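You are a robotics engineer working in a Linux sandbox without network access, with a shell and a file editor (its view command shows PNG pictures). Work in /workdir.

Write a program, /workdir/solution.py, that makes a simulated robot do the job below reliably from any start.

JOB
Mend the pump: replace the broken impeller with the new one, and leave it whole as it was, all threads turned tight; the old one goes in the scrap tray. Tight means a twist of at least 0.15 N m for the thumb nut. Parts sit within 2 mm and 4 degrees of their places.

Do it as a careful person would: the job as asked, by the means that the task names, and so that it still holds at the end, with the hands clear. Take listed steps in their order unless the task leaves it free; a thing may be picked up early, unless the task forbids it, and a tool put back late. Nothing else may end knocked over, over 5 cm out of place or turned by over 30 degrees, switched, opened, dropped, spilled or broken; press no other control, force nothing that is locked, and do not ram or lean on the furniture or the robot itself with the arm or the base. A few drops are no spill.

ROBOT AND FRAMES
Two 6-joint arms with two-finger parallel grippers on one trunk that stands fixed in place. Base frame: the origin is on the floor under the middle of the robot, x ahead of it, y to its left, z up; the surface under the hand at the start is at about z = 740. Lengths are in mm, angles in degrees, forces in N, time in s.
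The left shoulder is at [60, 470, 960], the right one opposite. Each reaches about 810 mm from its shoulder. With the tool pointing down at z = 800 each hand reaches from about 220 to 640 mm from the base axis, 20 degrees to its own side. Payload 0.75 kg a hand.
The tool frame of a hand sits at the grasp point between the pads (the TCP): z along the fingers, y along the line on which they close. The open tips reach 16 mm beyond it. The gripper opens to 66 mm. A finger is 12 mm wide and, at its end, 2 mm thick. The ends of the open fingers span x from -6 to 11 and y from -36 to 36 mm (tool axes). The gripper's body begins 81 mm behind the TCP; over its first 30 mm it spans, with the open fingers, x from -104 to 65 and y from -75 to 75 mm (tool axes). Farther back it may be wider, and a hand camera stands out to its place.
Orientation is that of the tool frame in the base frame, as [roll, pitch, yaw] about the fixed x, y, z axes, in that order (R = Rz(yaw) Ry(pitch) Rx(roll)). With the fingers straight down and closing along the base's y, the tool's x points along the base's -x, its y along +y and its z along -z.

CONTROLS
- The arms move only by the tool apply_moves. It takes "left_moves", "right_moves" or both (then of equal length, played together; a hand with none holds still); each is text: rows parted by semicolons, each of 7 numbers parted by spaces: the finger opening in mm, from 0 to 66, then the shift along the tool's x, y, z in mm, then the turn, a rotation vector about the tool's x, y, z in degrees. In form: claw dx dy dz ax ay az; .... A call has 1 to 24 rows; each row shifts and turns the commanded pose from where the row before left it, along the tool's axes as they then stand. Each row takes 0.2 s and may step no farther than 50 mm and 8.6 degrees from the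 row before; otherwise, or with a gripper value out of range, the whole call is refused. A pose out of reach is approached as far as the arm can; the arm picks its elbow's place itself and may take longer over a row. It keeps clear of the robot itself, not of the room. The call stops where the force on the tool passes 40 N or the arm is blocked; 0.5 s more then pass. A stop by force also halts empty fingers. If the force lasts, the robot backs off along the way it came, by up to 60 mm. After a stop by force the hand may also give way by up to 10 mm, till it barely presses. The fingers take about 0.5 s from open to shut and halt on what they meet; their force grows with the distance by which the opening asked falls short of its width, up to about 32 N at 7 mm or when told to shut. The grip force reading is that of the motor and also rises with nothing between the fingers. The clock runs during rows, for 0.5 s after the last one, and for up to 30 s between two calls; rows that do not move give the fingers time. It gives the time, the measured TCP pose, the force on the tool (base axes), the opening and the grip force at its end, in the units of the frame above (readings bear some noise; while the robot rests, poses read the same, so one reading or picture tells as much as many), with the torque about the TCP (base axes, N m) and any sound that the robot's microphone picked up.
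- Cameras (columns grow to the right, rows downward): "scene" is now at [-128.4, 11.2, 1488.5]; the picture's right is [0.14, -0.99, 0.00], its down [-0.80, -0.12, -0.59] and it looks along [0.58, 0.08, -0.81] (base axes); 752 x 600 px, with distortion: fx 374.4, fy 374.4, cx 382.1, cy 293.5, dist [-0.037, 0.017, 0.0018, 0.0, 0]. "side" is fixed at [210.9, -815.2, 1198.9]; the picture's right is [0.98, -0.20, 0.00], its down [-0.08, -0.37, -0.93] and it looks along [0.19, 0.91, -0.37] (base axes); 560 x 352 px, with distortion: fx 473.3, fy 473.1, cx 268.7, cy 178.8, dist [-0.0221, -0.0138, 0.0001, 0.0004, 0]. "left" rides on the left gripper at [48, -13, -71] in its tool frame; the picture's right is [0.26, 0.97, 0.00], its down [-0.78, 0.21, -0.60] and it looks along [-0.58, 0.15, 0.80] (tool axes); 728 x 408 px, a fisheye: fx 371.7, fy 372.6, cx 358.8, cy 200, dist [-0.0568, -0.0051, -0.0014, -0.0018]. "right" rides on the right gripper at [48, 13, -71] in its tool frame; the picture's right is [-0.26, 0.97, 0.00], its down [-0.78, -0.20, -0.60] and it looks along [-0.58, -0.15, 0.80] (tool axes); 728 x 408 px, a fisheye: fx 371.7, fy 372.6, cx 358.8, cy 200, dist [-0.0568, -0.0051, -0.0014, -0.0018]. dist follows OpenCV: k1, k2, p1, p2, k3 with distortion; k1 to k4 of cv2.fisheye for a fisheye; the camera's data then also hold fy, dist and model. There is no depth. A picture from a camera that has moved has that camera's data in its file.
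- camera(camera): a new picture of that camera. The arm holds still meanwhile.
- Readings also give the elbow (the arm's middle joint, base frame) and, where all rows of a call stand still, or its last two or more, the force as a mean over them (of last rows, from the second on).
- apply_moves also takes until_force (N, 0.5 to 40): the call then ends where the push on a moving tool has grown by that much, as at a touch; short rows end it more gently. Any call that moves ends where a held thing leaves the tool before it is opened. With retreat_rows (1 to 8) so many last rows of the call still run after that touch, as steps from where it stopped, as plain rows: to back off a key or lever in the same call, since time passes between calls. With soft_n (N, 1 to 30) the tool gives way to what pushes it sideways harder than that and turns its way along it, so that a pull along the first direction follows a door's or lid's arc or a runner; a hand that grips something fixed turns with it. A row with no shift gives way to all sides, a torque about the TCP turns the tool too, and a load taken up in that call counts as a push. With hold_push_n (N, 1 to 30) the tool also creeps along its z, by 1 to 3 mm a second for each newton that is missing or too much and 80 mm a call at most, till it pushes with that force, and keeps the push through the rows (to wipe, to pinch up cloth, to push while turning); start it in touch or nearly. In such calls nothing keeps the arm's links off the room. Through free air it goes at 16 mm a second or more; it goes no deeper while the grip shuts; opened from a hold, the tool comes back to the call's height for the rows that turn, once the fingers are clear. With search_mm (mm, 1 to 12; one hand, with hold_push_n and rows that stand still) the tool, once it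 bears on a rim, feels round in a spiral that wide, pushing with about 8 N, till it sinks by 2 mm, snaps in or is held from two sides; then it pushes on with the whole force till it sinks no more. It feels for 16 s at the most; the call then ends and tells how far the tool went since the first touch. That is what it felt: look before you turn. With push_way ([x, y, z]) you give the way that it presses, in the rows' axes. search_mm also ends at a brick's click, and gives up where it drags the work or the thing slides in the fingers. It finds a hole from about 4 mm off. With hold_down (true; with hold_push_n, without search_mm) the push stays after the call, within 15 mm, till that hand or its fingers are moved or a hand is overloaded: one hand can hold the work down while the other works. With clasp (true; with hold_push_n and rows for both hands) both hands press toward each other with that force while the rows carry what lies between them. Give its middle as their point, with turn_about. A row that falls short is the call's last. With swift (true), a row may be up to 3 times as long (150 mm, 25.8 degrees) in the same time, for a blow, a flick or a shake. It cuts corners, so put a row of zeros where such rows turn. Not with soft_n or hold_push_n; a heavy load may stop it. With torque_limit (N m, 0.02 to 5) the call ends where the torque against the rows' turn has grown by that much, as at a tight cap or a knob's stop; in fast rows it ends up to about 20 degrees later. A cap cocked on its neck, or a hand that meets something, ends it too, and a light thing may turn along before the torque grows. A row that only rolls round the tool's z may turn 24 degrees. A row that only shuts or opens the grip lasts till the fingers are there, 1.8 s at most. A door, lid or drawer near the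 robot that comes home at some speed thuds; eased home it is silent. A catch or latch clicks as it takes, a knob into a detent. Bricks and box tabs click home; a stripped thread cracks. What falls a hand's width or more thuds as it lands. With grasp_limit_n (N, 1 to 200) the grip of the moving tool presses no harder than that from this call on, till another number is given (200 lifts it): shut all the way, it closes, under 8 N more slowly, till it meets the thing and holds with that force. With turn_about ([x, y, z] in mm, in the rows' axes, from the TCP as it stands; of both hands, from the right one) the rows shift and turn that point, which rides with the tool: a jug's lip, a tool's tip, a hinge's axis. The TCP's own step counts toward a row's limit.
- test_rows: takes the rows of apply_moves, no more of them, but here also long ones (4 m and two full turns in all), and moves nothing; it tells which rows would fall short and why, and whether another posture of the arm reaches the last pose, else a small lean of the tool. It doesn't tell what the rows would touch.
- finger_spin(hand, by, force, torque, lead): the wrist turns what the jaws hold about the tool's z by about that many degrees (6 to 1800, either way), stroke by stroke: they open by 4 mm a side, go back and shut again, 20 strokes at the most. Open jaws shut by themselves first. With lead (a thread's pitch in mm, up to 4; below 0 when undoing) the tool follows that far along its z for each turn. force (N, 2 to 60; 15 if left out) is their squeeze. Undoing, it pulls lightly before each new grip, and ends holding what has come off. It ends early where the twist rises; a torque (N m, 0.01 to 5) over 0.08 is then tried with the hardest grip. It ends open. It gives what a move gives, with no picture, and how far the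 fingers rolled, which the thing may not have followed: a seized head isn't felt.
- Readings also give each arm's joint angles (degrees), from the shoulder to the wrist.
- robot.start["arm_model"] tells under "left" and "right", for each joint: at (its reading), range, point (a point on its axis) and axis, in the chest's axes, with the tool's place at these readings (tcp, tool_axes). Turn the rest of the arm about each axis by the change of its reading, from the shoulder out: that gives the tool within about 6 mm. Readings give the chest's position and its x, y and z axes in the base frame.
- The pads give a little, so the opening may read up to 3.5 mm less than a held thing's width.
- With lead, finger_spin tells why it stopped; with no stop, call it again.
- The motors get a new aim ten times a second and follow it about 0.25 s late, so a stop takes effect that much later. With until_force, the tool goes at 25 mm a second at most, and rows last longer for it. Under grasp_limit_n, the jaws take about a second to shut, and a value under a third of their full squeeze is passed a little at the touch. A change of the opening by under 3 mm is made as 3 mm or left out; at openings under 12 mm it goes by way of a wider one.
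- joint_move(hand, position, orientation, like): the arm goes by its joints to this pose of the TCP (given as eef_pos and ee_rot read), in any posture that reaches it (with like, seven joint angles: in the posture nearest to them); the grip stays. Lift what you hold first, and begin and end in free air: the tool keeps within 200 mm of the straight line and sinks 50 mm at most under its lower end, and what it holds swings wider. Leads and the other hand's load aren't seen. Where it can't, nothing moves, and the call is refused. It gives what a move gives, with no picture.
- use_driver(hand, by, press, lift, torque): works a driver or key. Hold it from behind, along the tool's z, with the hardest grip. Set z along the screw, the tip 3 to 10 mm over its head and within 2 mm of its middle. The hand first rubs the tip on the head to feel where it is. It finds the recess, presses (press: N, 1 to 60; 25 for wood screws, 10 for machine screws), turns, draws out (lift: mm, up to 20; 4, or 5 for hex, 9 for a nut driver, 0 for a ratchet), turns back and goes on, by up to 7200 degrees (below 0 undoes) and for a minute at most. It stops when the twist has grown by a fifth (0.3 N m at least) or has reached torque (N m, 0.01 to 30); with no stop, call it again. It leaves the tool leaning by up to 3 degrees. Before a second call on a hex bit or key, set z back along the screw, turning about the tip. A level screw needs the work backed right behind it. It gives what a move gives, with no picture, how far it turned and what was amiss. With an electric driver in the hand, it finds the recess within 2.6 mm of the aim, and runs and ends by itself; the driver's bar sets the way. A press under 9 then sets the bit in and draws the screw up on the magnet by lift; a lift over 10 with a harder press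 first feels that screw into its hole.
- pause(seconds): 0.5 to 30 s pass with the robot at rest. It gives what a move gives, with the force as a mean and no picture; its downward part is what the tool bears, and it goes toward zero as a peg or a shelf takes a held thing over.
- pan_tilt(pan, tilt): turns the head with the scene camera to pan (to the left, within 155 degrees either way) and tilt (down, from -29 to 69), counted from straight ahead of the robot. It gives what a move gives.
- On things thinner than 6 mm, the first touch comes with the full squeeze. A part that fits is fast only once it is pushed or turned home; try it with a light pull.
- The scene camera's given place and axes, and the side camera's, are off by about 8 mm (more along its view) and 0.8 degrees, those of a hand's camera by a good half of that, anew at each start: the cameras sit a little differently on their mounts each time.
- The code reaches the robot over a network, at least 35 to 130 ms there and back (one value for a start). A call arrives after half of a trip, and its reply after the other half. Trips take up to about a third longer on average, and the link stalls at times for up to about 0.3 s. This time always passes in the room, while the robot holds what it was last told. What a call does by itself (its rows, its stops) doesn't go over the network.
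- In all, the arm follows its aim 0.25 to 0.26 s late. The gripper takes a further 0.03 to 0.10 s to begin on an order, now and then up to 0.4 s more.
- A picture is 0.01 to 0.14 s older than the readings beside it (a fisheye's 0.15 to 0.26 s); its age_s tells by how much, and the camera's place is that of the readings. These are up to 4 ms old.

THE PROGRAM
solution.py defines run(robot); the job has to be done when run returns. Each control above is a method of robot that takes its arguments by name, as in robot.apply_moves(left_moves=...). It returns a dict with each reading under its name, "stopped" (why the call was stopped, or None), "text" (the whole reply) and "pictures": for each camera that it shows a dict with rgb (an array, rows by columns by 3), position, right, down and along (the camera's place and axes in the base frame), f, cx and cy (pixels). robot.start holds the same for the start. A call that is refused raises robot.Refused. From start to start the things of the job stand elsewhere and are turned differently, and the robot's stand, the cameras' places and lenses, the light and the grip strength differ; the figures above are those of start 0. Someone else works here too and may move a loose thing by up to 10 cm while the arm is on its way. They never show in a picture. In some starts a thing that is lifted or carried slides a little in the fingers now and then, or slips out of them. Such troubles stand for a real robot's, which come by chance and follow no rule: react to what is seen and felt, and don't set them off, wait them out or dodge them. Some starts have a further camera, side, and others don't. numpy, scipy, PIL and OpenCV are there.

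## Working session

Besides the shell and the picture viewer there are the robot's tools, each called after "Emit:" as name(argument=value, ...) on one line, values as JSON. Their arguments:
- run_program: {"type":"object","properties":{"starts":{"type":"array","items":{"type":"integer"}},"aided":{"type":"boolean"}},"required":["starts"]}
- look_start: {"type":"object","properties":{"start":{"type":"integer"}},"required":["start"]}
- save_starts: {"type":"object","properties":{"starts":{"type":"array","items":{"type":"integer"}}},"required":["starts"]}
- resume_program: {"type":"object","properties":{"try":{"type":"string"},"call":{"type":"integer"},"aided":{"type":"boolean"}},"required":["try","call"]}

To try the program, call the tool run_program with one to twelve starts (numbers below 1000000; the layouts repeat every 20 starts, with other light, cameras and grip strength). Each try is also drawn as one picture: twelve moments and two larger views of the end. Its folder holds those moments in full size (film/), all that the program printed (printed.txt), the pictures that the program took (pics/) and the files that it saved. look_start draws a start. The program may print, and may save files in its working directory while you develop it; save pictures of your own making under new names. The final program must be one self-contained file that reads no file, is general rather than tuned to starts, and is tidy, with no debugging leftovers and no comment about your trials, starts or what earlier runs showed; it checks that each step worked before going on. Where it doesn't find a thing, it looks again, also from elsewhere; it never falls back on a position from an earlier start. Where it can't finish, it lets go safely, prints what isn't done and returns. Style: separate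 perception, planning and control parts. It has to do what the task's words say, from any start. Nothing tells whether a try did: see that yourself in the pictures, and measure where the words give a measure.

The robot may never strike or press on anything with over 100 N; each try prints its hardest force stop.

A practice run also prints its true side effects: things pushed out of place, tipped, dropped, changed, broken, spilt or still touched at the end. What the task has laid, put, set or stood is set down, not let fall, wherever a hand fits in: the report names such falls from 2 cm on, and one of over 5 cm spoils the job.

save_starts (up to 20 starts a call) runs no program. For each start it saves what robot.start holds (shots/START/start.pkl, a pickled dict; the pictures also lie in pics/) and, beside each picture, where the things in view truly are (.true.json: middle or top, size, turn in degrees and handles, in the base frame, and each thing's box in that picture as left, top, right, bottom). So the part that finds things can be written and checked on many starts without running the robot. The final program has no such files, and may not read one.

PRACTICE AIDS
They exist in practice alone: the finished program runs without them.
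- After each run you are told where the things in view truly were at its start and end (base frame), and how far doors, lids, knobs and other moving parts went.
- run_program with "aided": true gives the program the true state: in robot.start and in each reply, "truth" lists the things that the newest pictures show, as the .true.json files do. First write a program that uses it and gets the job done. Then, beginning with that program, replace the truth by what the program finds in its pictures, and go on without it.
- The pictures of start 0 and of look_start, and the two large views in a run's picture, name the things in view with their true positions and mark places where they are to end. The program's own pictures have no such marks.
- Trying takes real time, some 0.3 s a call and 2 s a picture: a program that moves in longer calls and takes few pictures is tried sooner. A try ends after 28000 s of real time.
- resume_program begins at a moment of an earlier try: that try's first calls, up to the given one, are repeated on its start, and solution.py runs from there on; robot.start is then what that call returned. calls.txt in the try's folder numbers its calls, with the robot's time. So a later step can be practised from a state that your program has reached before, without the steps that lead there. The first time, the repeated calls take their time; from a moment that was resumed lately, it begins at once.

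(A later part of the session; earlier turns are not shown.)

Emit:
run_program(starts=[403,404,406,409,415,416,417,418])

```text
start 403: the program ran to its end; ended at 1454 s after 1112 calls; force stops 0; side effects: none; picture: runs/050_start403/film.png
truly, at the start (base frame, mm): pump motor middle [418.0, -97.0, 784.0], turned -117.0 degrees; pump cover middle [427.0, -105.0, 835.0], turned -117.0 degrees; new impeller middle [457.0, 161.0, 757.0], turned -102.0 degrees; thumb nut middle [464.0, -121.0, 831.0], turned -117.0 degrees; thumb nut middle [419.0, -45.0, 831.0], turned -117.0 degrees; thumb nut middle [377.0, -130.0, 831.0], turned -117.0 degrees; broken impeller middle [417.0, -96.0, 822.0], turned -117.0 degrees; scrap tray top [333.0, -290.0, 744.0], turned 92.0 degrees; brown parts board middle [400.0, 127.0, 749.0], turned -88.0 degrees; scrap tray middle [333.0, -290.0, 755.0], turned -88.0 degrees; folded work shorts middle [412.0, 437.0, 764.0], turned -89.0 degrees; green plug middle [348.0, -518.0, 770.0], turned -90.0 degrees; black plug middle [310.0, -518.0, 770.0], turned -90.0 degrees; brown plug middle [386.0, -518.0, 770.0], turned -90.0 degrees; blue plug middle [424.0, -518.0, 770.0], turned -90.0 degrees; folded work shorts middle [403.0, 432.0, 748.0], turned -91.0 degrees
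truly, at the end (base frame, mm): pump motor middle [416.0, -99.0, 784.0], turned -117.0 degrees; pump cover middle [426.0, -106.0, 835.0], turned -117.0 degrees; new impeller middle [416.0, -99.0, 822.0], turned -133.0 degrees; thumb nut middle [462.0, -123.0, 831.0], turned -117.0 degrees; thumb nut middle [418.0, -47.0, 831.0], turned 52.0 degrees; thumb nut middle [375.0, -132.0, 831.0], turned 84.0 degrees; broken impeller middle [337.0, -288.0, 755.0], turned -132.0 degrees; scrap tray top [333.0, -290.0, 744.0], turned 92.0 degrees; green plug middle [348.0, -518.0, 770.0], turned -90.0 degrees; black plug middle [310.0, -518.0, 770.0], turned -90.0 degrees; brown plug middle [386.0, -518.0, 770.0], turned -90.0 degrees; folded work shorts middle [412.0, 437.0, 764.0], turned -89.0 degrees; blue plug middle [424.0, -518.0, 770.0], turned -90.0 degrees; scrap tray middle [333.0, -290.0, 755.0], turned -88.0 degrees; folded work shorts middle [403.0, 432.0, 748.0], turned -91.0 degrees; brown parts board middle [400.0, 127.0, 749.0], turned -88.0 degrees
Done: find the things.
Done: take off thumb nut 1.
Done: take off thumb nut 2.
Done: take off thumb nut 3.
Done: take off the cover.
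Done: put the broken impeller in the scrap tray.
Done: press the new impeller on.
Done: put the cover on.
The thumb nut holds a twist of 0.35 N m.
Done: screw thumb nut 1 tight.
The thumb nut holds a twist of 0.44 N m.
Done: screw thumb nut 2 tight.
The thumb nut holds a twist of 0.30 N m.
Done: screw thumb nut 3 tight.

start 404: the program ran to its end; ended at 2566 s after 1966 calls; force stops 0; side effects: none; picture: runs/050_start404/film.png
truly, at the start (base frame, mm): pump motor middle [424.0, -44.0, 784.0], turned -77.0 degrees; pump cover middle [436.0, -43.0, 835.0], turned -77.0 degrees; new impeller middle [517.0, 238.0, 757.0], turned -123.0 degrees; thumb nut middle [474.0, -31.0, 831.0], turned -77.0 degrees; thumb nut middle [391.0, -3.0, 831.0], turned -77.0 degrees; thumb nut middle [413.0, -95.0, 831.0], turned -77.0 degrees; scrap tray top [608.0, -259.0, 744.0], turned 60.0 degrees; brown parts board middle [552.0, 175.0, 749.0], turned -90.0 degrees; scrap tray middle [608.0, -259.0, 755.0], turned -120.0 degrees; black plug middle [410.0, -468.0, 770.0], turned -90.0 degrees; green plug middle [448.0, -468.0, 770.0], turned -90.0 degrees; brown plug middle [486.0, -468.0, 770.0], turned -90.0 degrees; blue plug middle [524.0, -468.0, 770.0], turned -90.0 degrees
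truly, at the end (base frame, mm): pump motor middle [424.0, -54.0, 784.0], turned -76.0 degrees; pump cover middle [436.0, -53.0, 835.0], turned -75.0 degrees; new impeller middle [424.0, -54.0, 822.0], turned -143.0 degrees; thumb nut middle [474.0, -41.0, 831.0], turned 170.0 degrees; thumb nut middle [391.0, -14.0, 831.0], turned 73.0 degrees; thumb nut middle [414.0, -105.0, 831.0], turned 169.0 degrees; broken impeller middle [581.0, -272.0, 755.0], turned -100.0 degrees; scrap tray top [608.0, -259.0, 744.0], turned 60.0 degrees; black plug middle [410.0, -468.0, 770.0], turned -90.0 degrees; green plug middle [448.0, -468.0, 770.0], turned -90.0 degrees; brown plug middle [486.0, -468.0, 770.0], turned -90.0 degrees; blue plug middle [524.0, -468.0, 770.0], turned -90.0 degrees; folded work shorts middle [512.0, 487.0, 764.0], turned -89.0 degrees; folded work shorts middle [503.0, 482.0, 748.0], turned -91.0 degrees; scrap tray middle [608.0, -259.0, 755.0], turned -120.0 degrees; brown parts board middle [552.0, 175.0, 749.0], turned -90.0 degrees
Done: find the things.
Done: take off thumb nut 1.
Done: take off thumb nut 2.
Done: take off thumb nut 3.
Done: take off the cover.
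Done: put the broken impeller in the scrap tray.
Done: press the new impeller on.
Done: put the cover on.
The thumb nut holds a twist of 0.19 N m.
Done: screw thumb nut 1 tight.
The thumb nut holds a twist of 0.27 N m.
Done: screw thumb nut 2 tight.
The thumb nut holds a twist of 0.24 N m.
Done: screw thumb nut 3 tight.

start 406: the program ran to its end; ended at 1429 s after 1048 calls; force stops 0; side effects: none; picture: runs/050_start406/film.png
truly, at the start (base frame, mm): pump motor middle [369.0, 68.0, 784.0], turned -72.0 degrees; pump cover middle [381.0, 69.0, 835.0], turned -72.0 degrees; new impeller middle [507.0, 336.0, 757.0], turned -36.0 degrees; thumb nut middle [418.0, 84.0, 831.0], turned -72.0 degrees; thumb nut middle [333.0, 105.0, 831.0], turned -72.0 degrees; thumb nut middle [363.0, 16.0, 831.0], turned -72.0 degrees; broken impeller middle [368.0, 68.0, 822.0], turned -72.0 degrees; scrap tray top [427.0, -126.0, 744.0], turned 91.0 degrees; scrap tray middle [427.0, -126.0, 755.0], turned -89.0 degrees; brown parts board middle [450.0, 290.0, 749.0], turned -90.0 degrees; black plug middle [360.0, -368.0, 770.0], turned -90.0 degrees; green plug middle [398.0, -368.0, 770.0], turned -90.0 degrees; brown plug middle [436.0, -368.0, 770.0], turned -90.0 degrees; blue plug middle [474.0, -368.0, 770.0], turned -90.0 degrees
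truly, at the end (base frame, mm): pump motor middle [369.0, 70.0, 784.0], turned -71.0 degrees; pump cover middle [381.0, 71.0, 835.0], turned -71.0 degrees; new impeller middle [369.0, 70.0, 822.0], turned -142.0 degrees; thumb nut middle [418.0, 87.0, 831.0], turned -115.0 degrees; thumb nut middle [333.0, 107.0, 831.0], turned 31.0 degrees; thumb nut middle [363.0, 18.0, 831.0], turned 78.0 degrees; broken impeller middle [428.0, -123.0, 755.0], turned -92.0 degrees; scrap tray top [427.0, -126.0, 744.0], turned 91.0 degrees; black plug middle [360.0, -368.0, 770.0], turned -90.0 degrees; green plug middle [398.0, -368.0, 770.0], turned -90.0 degrees; brown plug middle [436.0, -368.0, 770.0], turned -90.0 degrees; blue plug middle [474.0, -368.0, 770.0], turned -90.0 degrees; brown parts board middle [450.0, 290.0, 749.0], turned -90.0 degrees; folded work shorts middle [462.0, 587.0, 764.0], turned -89.0 degrees; folded work shorts middle [452.0, 582.0, 748.0], turned -91.0 degrees; scrap tray middle [427.0, -126.0, 755.0], turned -89.0 degrees
Done: find the things.
Done: take off thumb nut 1.
Done: take off thumb nut 2.
Done: take off thumb nut 3.
Done: take off the cover.
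Done: put the broken impeller in the scrap tray.
Done: press the new impeller on.
Done: put the cover on.
The thumb nut holds a twist of 0.25 N m.
Done: screw thumb nut 1 tight.
The thumb nut holds a twist of 0.21 N m.
Done: screw thumb nut 2 tight.
The thumb nut holds a twist of 0.24 N m.
Done: screw thumb nut 3 tight.

start 409: the program ran to its end; ended at 1510 s after 1087 calls; force stops 0; side effects: none; picture: runs/050_start409/film.png
truly, at the start (base frame, mm): pump motor middle [387.0, -74.0, 784.0], turned -99.0 degrees; pump cover middle [399.0, -78.0, 835.0], turned -99.0 degrees; new impeller middle [453.0, 178.0, 757.0], turned -101.0 degrees; thumb nut middle [438.0, -82.0, 831.0], turned -99.0 degrees; thumb nut middle [373.0, -24.0, 831.0], turned -99.0 degrees; thumb nut middle [358.0, -117.0, 831.0], turned -99.0 degrees; broken impeller middle [386.0, -73.0, 822.0], turned -99.0 degrees; scrap tray top [503.0, -265.0, 744.0], turned 76.0 degrees; brown parts board middle [450.0, 140.0, 749.0], turned -90.0 degrees; scrap tray middle [503.0, -265.0, 755.0], turned -104.0 degrees; folded work shorts middle [462.0, 437.0, 764.0], turned -89.0 degrees; black plug middle [360.0, -518.0, 770.0], turned -90.0 degrees; pump leaflet middle [715.0, -207.0, 873.0], turned -88.0 degrees; green plug middle [398.0, -518.0, 770.0], turned -90.0 degrees; folded work shorts middle [453.0, 432.0, 748.0], turned -91.0 degrees; brown plug middle [436.0, -518.0, 770.0], turned -90.0 degrees
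truly, at the end (base frame, mm): pump motor middle [385.0, -76.0, 784.0], turned -98.0 degrees; pump cover middle [397.0, -80.0, 835.0], turned -98.0 degrees; new impeller middle [385.0, -76.0, 822.0], turned -148.0 degrees; thumb nut middle [437.0, -83.0, 831.0], turned 161.0 degrees; thumb nut middle [370.0, -26.0, 831.0], turned -109.0 degrees; thumb nut middle [357.0, -119.0, 831.0], turned 81.0 degrees; broken impeller middle [503.0, -262.0, 755.0], turned -125.0 degrees; scrap tray top [503.0, -265.0, 744.0], turned 76.0 degrees; black plug middle [360.0, -518.0, 770.0], turned -90.0 degrees; green plug middle [398.0, -518.0, 770.0], turned -90.0 degrees; brown plug middle [436.0, -518.0, 770.0], turned -90.0 degrees; folded work shorts middle [462.0, 437.0, 764.0], turned -89.0 degrees; blue plug middle [474.0, -518.0, 770.0], turned -90.0 degrees; folded work shorts middle [453.0, 432.0, 748.0], turned -91.0 degrees; scrap tray middle [503.0, -265.0, 755.0], turned -104.0 degrees; brown parts board middle [450.0, 140.0, 749.0], turned -90.0 degrees
Done: find the things.
Done: take off thumb nut 1.
Done: take off thumb nut 2.
Done: take off thumb nut 3.
Done: take off the cover.
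Done: put the broken impeller in the scrap tray.
Done: press the new impeller on.
Done: put the cover on.
The thumb nut holds a twist of 0.41 N m.
Done: screw thumb nut 1 tight.
The thumb nut holds a twist of 0.35 N m.
Done: screw thumb nut 2 tight.
The thumb nut holds a twist of 0.33 N m.
Done: screw thumb nut 3 tight.

start 415: the program ran to its end; ended at 2437 s after 1922 calls; force stops 0; side effects: none; picture: runs/050_start415/film.png
truly, at the start (base frame, mm): pump motor middle [441.0, 19.0, 784.0], turned -59.0 degrees; pump cover middle [452.0, 24.0, 835.0], turned -59.0 degrees; new impeller middle [420.0, 258.0, 757.0], turned 88.0 degrees; thumb nut middle [485.0, 47.0, 831.0], turned -59.0 degrees; thumb nut middle [398.0, 48.0, 831.0], turned -59.0 degrees; thumb nut middle [447.0, -32.0, 831.0], turned -59.0 degrees; scrap tray top [530.0, -216.0, 744.0], turned 116.0 degrees; brown parts board middle [450.0, 240.0, 749.0], turned -90.0 degrees; scrap tray middle [530.0, -216.0, 755.0], turned -64.0 degrees; black plug middle [360.0, -418.0, 770.0], turned -90.0 degrees; green plug middle [398.0, -418.0, 770.0], turned -90.0 degrees
truly, at the end (base frame, mm): pump motor middle [449.0, 22.0, 784.0], turned -56.0 degrees; pump cover middle [460.0, 27.0, 835.0], turned -56.0 degrees; new impeller middle [449.0, 22.0, 822.0], turned 133.0 degrees; thumb nut middle [492.0, 51.0, 831.0], turned 155.0 degrees; thumb nut middle [404.0, 49.0, 831.0], turned 112.0 degrees; thumb nut middle [457.0, -29.0, 831.0], turned 45.0 degrees; broken impeller middle [533.0, -210.0, 755.0], turned -107.0 degrees; scrap tray top [530.0, -216.0, 744.0], turned 116.0 degrees; black plug middle [360.0, -418.0, 770.0], turned -90.0 degrees;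 green plug middle [398.0, -418.0, 770.0], turned -90.0 degrees; brown plug middle [436.0, -418.0, 770.0], turned -90.0 degrees; blue plug middle [474.0, -418.0, 770.0], turned -90.0 degrees; folded work shorts middle [462.0, 537.0, 764.0], turned -89.0 degrees; folded work shorts middle [453.0, 532.0, 748.0], turned -91.0 degrees; brown parts board middle [450.0, 240.0, 749.0], turned -90.0 degrees; scrap tray middle [530.0, -216.0, 755.0], turned -64.0 degrees
Done: find the things.
Done: take off thumb nut 1.
Done: take off thumb nut 2.
Done: take off thumb nut 3.
Done: take off the cover.
Done: put the broken impeller in the scrap tray.
Mishap: the fingers did not close on the new impeller.
Done: press the new impeller on.
Done: put the cover on.
The thumb nut holds a twist of 0.36 N m.
Done: screw thumb nut 1 tight.
The thumb nut holds a twist of 0.21 N m.
Done: screw thumb nut 2 tight.
Mishap: the right arm stopped: stopped in row 15 (right hand): the held thing left the tool; the commanded pose is now the measured one.
Mishap: the right arm stopped: stopped in row 11 (right hand): the held thing left the tool; the commanded pose is now the measured one.
The thumb nut holds a twist of 0.22 N m.
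Done: screw thumb nut 3 tight.

start 416: the program ran to its end; ended at 1522 s after 1115 calls; force stops 0; side effects: none; picture: runs/050_start416/film.png
truly, at the start (base frame, mm): pump motor middle [414.0, -89.0, 784.0], turned -77.0 degrees; pump cover middle [426.0, -89.0, 835.0], turned -77.0 degrees; new impeller middle [480.0, 167.0, 757.0], turned -12.0 degrees; thumb nut middle [465.0, -77.0, 831.0], turned -77.0 degrees; thumb nut middle [382.0, -48.0, 831.0], turned -77.0 degrees; thumb nut middle [403.0, -140.0, 831.0], turned -77.0 degrees; broken impeller middle [413.0, -88.0, 822.0], turned -77.0 degrees; scrap tray top [376.0, -299.0, 744.0], turned 101.0 degrees; brown parts board middle [451.0, 136.0, 749.0], turned -91.0 degrees; scrap tray middle [376.0, -299.0, 755.0], turned -79.0 degrees; pump leaflet middle [666.0, -208.0, 873.0], turned -87.0 degrees; black plug middle [360.0, -518.0, 770.0], turned -90.0 degrees; green plug middle [398.0, -518.0, 770.0], turned -90.0 degrees; brown plug middle [436.0, -518.0, 770.0], turned -90.0 degrees; blue plug middle [474.0, -518.0, 770.0], turned -90.0 degrees; folded work shorts middle [462.0, 437.0, 764.0], turned -89.0 degrees
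truly, at the end (base frame, mm): pump motor middle [412.0, -92.0, 784.0], turned -77.0 degrees; pump cover middle [424.0, -91.0, 835.0], turned -77.0 degrees; new impeller middle [412.0, -92.0, 822.0], turned 49.0 degrees; thumb nut middle [463.0, -80.0, 831.0], turned 3.0 degrees; thumb nut middle [380.0, -51.0, 831.0], turned -74.0 degrees; thumb nut middle [402.0, -142.0, 831.0], turned 13.0 degrees; broken impeller middle [375.0, -298.0, 755.0], turned -92.0 degrees; scrap tray top [376.0, -299.0, 744.0], turned 101.0 degrees; black plug middle [360.0, -518.0, 770.0], turned -90.0 degrees; green plug middle [398.0, -518.0, 770.0], turned -90.0 degrees; brown plug middle [436.0, -518.0, 770.0], turned -90.0 degrees; scrap tray middle [376.0, -299.0, 755.0], turned -79.0 degrees; folded work shorts middle [462.0, 437.0, 764.0], turned -89.0 degrees; blue plug middle [474.0, -518.0, 770.0], turned -90.0 degrees; folded work shorts middle [453.0, 432.0, 748.0], turned -91.0 degrees; brown parts board middle [451.0, 136.0, 749.0], turned -91.0 degrees
Done: find the things.
Done: take off thumb nut 1.
Done: take off thumb nut 2.
Done: take off thumb nut 3.
Done: take off the cover.
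Done: put the broken impeller in the scrap tray.
Done: press the new impeller on.
Done: put the cover on.
The thumb nut holds a twist of 0.30 N m.
Done: screw thumb nut 1 tight.
The thumb nut holds a twist of 0.39 N m.
Done: screw thumb nut 2 tight.
The thumb nut holds a twist of 0.26 N m.
Done: screw thumb nut 3 tight.

start 417: the program ran to its end; ended at 1737 s after 1350 calls; force stops 0; side effects: none; picture: runs/050_start417/film.png
truly, at the start (base frame, mm): pump motor middle [356.0, -40.0, 784.0], turned -58.0 degrees; pump cover middle [368.0, -35.0, 835.0], turned -58.0 degrees; new impeller middle [428.0, 222.0, 757.0], turned -15.0 degrees; thumb nut middle [401.0, -12.0, 831.0], turned -58.0 degrees; thumb nut middle [313.0, -11.0, 831.0], turned -58.0 degrees; thumb nut middle [363.0, -91.0, 831.0], turned -58.0 degrees; broken impeller middle [355.0, -39.0, 822.0], turned -58.0 degrees; scrap tray top [434.0, -239.0, 744.0], turned 95.0 degrees; scrap tray middle [434.0, -239.0, 755.0], turned -85.0 degrees; brown parts board middle [391.0, 181.0, 749.0], turned -91.0 degrees; brown plug middle [386.0, -468.0, 770.0], turned -90.0 degrees; green plug middle [348.0, -468.0, 770.0], turned -90.0 degrees; blue plug middle [424.0, -468.0, 770.0], turned -90.0 degrees; black plug middle [310.0, -468.0, 770.0], turned -90.0 degrees; pump leaflet middle [714.0, -147.0, 873.0], turned -89.0 degrees
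truly, at the end (base frame, mm): pump motor middle [356.0, -40.0, 784.0], turned -60.0 degrees; pump cover middle [367.0, -36.0, 835.0], turned -59.0 degrees; new impeller middle [356.0, -40.0, 822.0], turned -62.0 degrees; thumb nut middle [401.0, -14.0, 831.0], turned 108.0 degrees; thumb nut middle [313.0, -11.0, 831.0], turned 26.0 degrees; thumb nut middle [361.0, -92.0, 831.0], turned 23.0 degrees; broken impeller middle [435.0, -236.0, 755.0], turned -88.0 degrees; scrap tray top [434.0, -239.0, 744.0], turned 95.0 degrees; green plug middle [348.0, -468.0, 770.0], turned -90.0 degrees; black plug middle [310.0, -468.0, 770.0], turned -90.0 degrees; brown plug middle [386.0, -468.0, 770.0], turned -90.0 degrees; blue plug middle [424.0, -468.0, 770.0], turned -90.0 degrees; folded work shorts middle [412.0, 487.0, 764.0], turned -89.0 degrees; folded work shorts middle [403.0, 482.0, 748.0], turned -91.0 degrees; scrap tray middle [434.0, -239.0, 755.0], turned -85.0 degrees; brown parts board middle [391.0, 181.0, 749.0], turned -90.0 degrees
Done: find the things.
Done: take off thumb nut 1.
Done: take off thumb nut 2.
Done: take off thumb nut 3.
Done: take off the cover.
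Done: put the broken impeller in the scrap tray.
Done: press the new impeller on.
Done: put the cover on.
The thumb nut holds a twist of 0.32 N m.
Done: screw thumb nut 1 tight.
The thumb nut holds a twist of 0.29 N m.
Done: screw thumb nut 2 tight.
The thumb nut holds a twist of 0.25 N m.
Done: screw thumb nut 3 tight.

start 418: the program ran to its end; ended at 1859 s after 1487 calls; force stops 0; side effects: none; picture: runs/050_start418/film.png
truly, at the start (base frame, mm): pump motor middle [386.0, 67.0, 784.0], turned -104.0 degrees; pump cover middle [397.0, 62.0, 835.0], turned -104.0 degrees; new impeller middle [457.0, 346.0, 757.0], turned -71.0 degrees; thumb nut middle [436.0, 54.0, 831.0], turned -104.0 degrees; thumb nut middle [376.0, 118.0, 831.0], turned -104.0 degrees; thumb nut middle [353.0, 27.0, 831.0], turned -104.0 degrees; scrap tray top [328.0, -151.0, 744.0], turned 85.0 degrees; scrap tray middle [328.0, -151.0, 755.0], turned -95.0 degrees; brown parts board middle [399.0, 286.0, 749.0], turned -90.0 degrees; green plug middle [348.0, -368.0, 770.0], turned -90.0 degrees; black plug middle [310.0, -368.0, 770.0], turned -90.0 degrees; brown plug middle [386.0, -368.0, 770.0], turned -90.0 degrees; blue plug middle [424.0, -368.0, 770.0], turned -90.0 degrees; pump leaflet middle [706.0, -34.0, 873.0], turned -87.0 degrees; folded work shorts middle [412.0, 587.0, 764.0], turned -89.0 degrees; blue work shorts middle [714.0, 336.0, 774.0], its own corners (two of the hem, then the upper outer ends) [[668.0, 346.0, 741.0], [677.0, 217.0, 741.0], [781.0, 218.0, 745.0], [807.0, 366.0, 742.0]], the middle of its top edge [734.0, 260.0, 741.0], 18% lying open
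truly, at the end (base frame, mm): pump motor middle [384.0, 71.0, 784.0], turned -103.0 degrees; pump cover middle [396.0, 66.0, 835.0], turned -103.0 degrees; new impeller middle [384.0, 71.0, 822.0], turned -141.0 degrees; thumb nut middle [435.0, 59.0, 831.0], turned 37.0 degrees; thumb nut middle [374.0, 122.0, 831.0], turned 59.0 degrees; thumb nut middle [352.0, 31.0, 831.0], turned 40.0 degrees; broken impeller middle [331.0, -151.0, 755.0], turned -144.0 degrees; scrap tray top [328.0, -151.0, 744.0], turned 85.0 degrees; green plug middle [348.0, -368.0, 770.0], turned -90.0 degrees; black plug middle [310.0, -368.0, 770.0], turned -90.0 degrees; brown plug middle [386.0, -368.0, 770.0], turned -90.0 degrees; blue plug middle [424.0, -368.0, 770.0], turned -90.0 degrees; brown parts board middle [399.0, 286.0, 749.0], turned -90.0 degrees; folded work shorts middle [412.0, 587.0, 764.0], turned -89.0 degrees; folded work shorts middle [403.0, 582.0, 748.0], turned -91.0 degrees; scrap tray middle [328.0, -151.0, 755.0], turned -95.0 degrees
Done: find the things.
Done: take off thumb nut 1.
Done: take off thumb nut 2.
Done: take off thumb nut 3.
Done: take off the cover.
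Done: put the broken impeller in the scrap tray.
Done: press the new impeller on.
Done: put the cover on.
Mishap: the thumb nut has slid in the fingers.
Mishap: the thumb nut has slid in the fingers.
The thumb nut holds a twist of 0.29 N m.
Done: screw thumb nut 1 tight.
The thumb nut holds a twist of 0.40 N m.
Done: screw thumb nut 2 tight.
The thumb nut holds a twist of 0.32 N m.
Done: screw thumb nut 3 tight.
```

```bash
cd /workdir; cmp solution.py dev/final_047.py && cmp solution.py runs/050_start415/solution.py && cmp solution.py runs/048_start300/solution.py && echo same; grep -h "holds a twist" runs/048_*/printed.txt runs/050_*/printed.txt | awk '{print $8}' | sort -n | sed -n '1p;$p;$='; grep -l "Mishap" runs/048_*/printed.txt runs/050_*/printed.txt | wc -l; ls runs/050_start415/pics/*.png | sed 's/.*\///; s/.png//; s/_left/L/; s/_right/R/; s/_scene/S/' | sort -n | tail -36 | tr '\n' ' '
```

```text
same
0.19
0.51
60
10
1575L 1580L 1587L 1599L 1604L 1612L 1615L 1618L 1624L 1629L 1644L 1719L 1734L 1740R 1748R 1757R 1762R 1770R 1781R 1795R 1806R 1809R 1812R 1820R 1825R 1841R 1865R 1870R 1888R 1893R 1905R 1922R 1940R 1952R 1973R 1984R 
```

View /workdir/runs/050_start415/film.png

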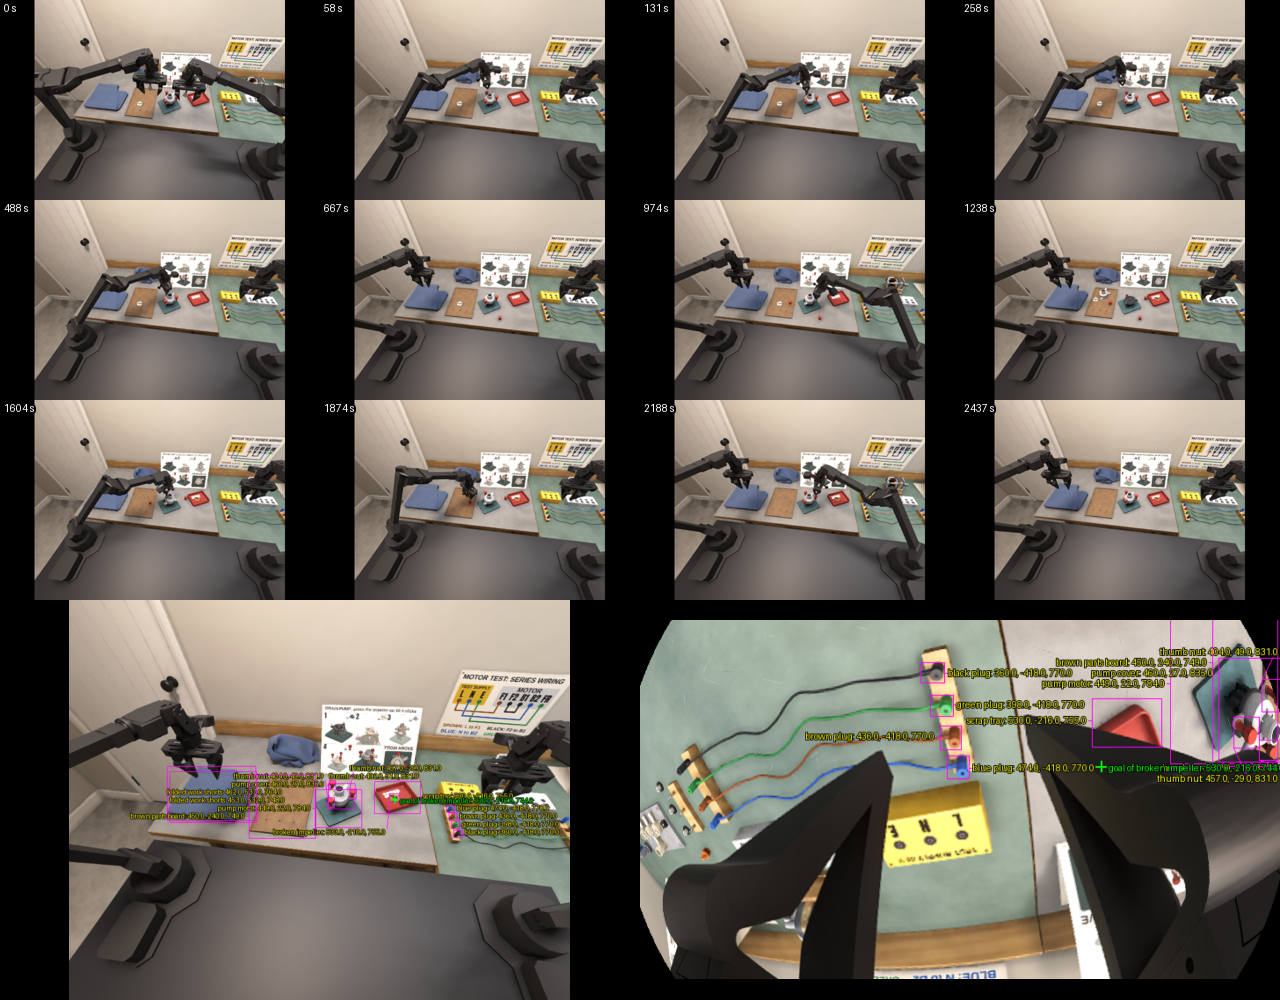

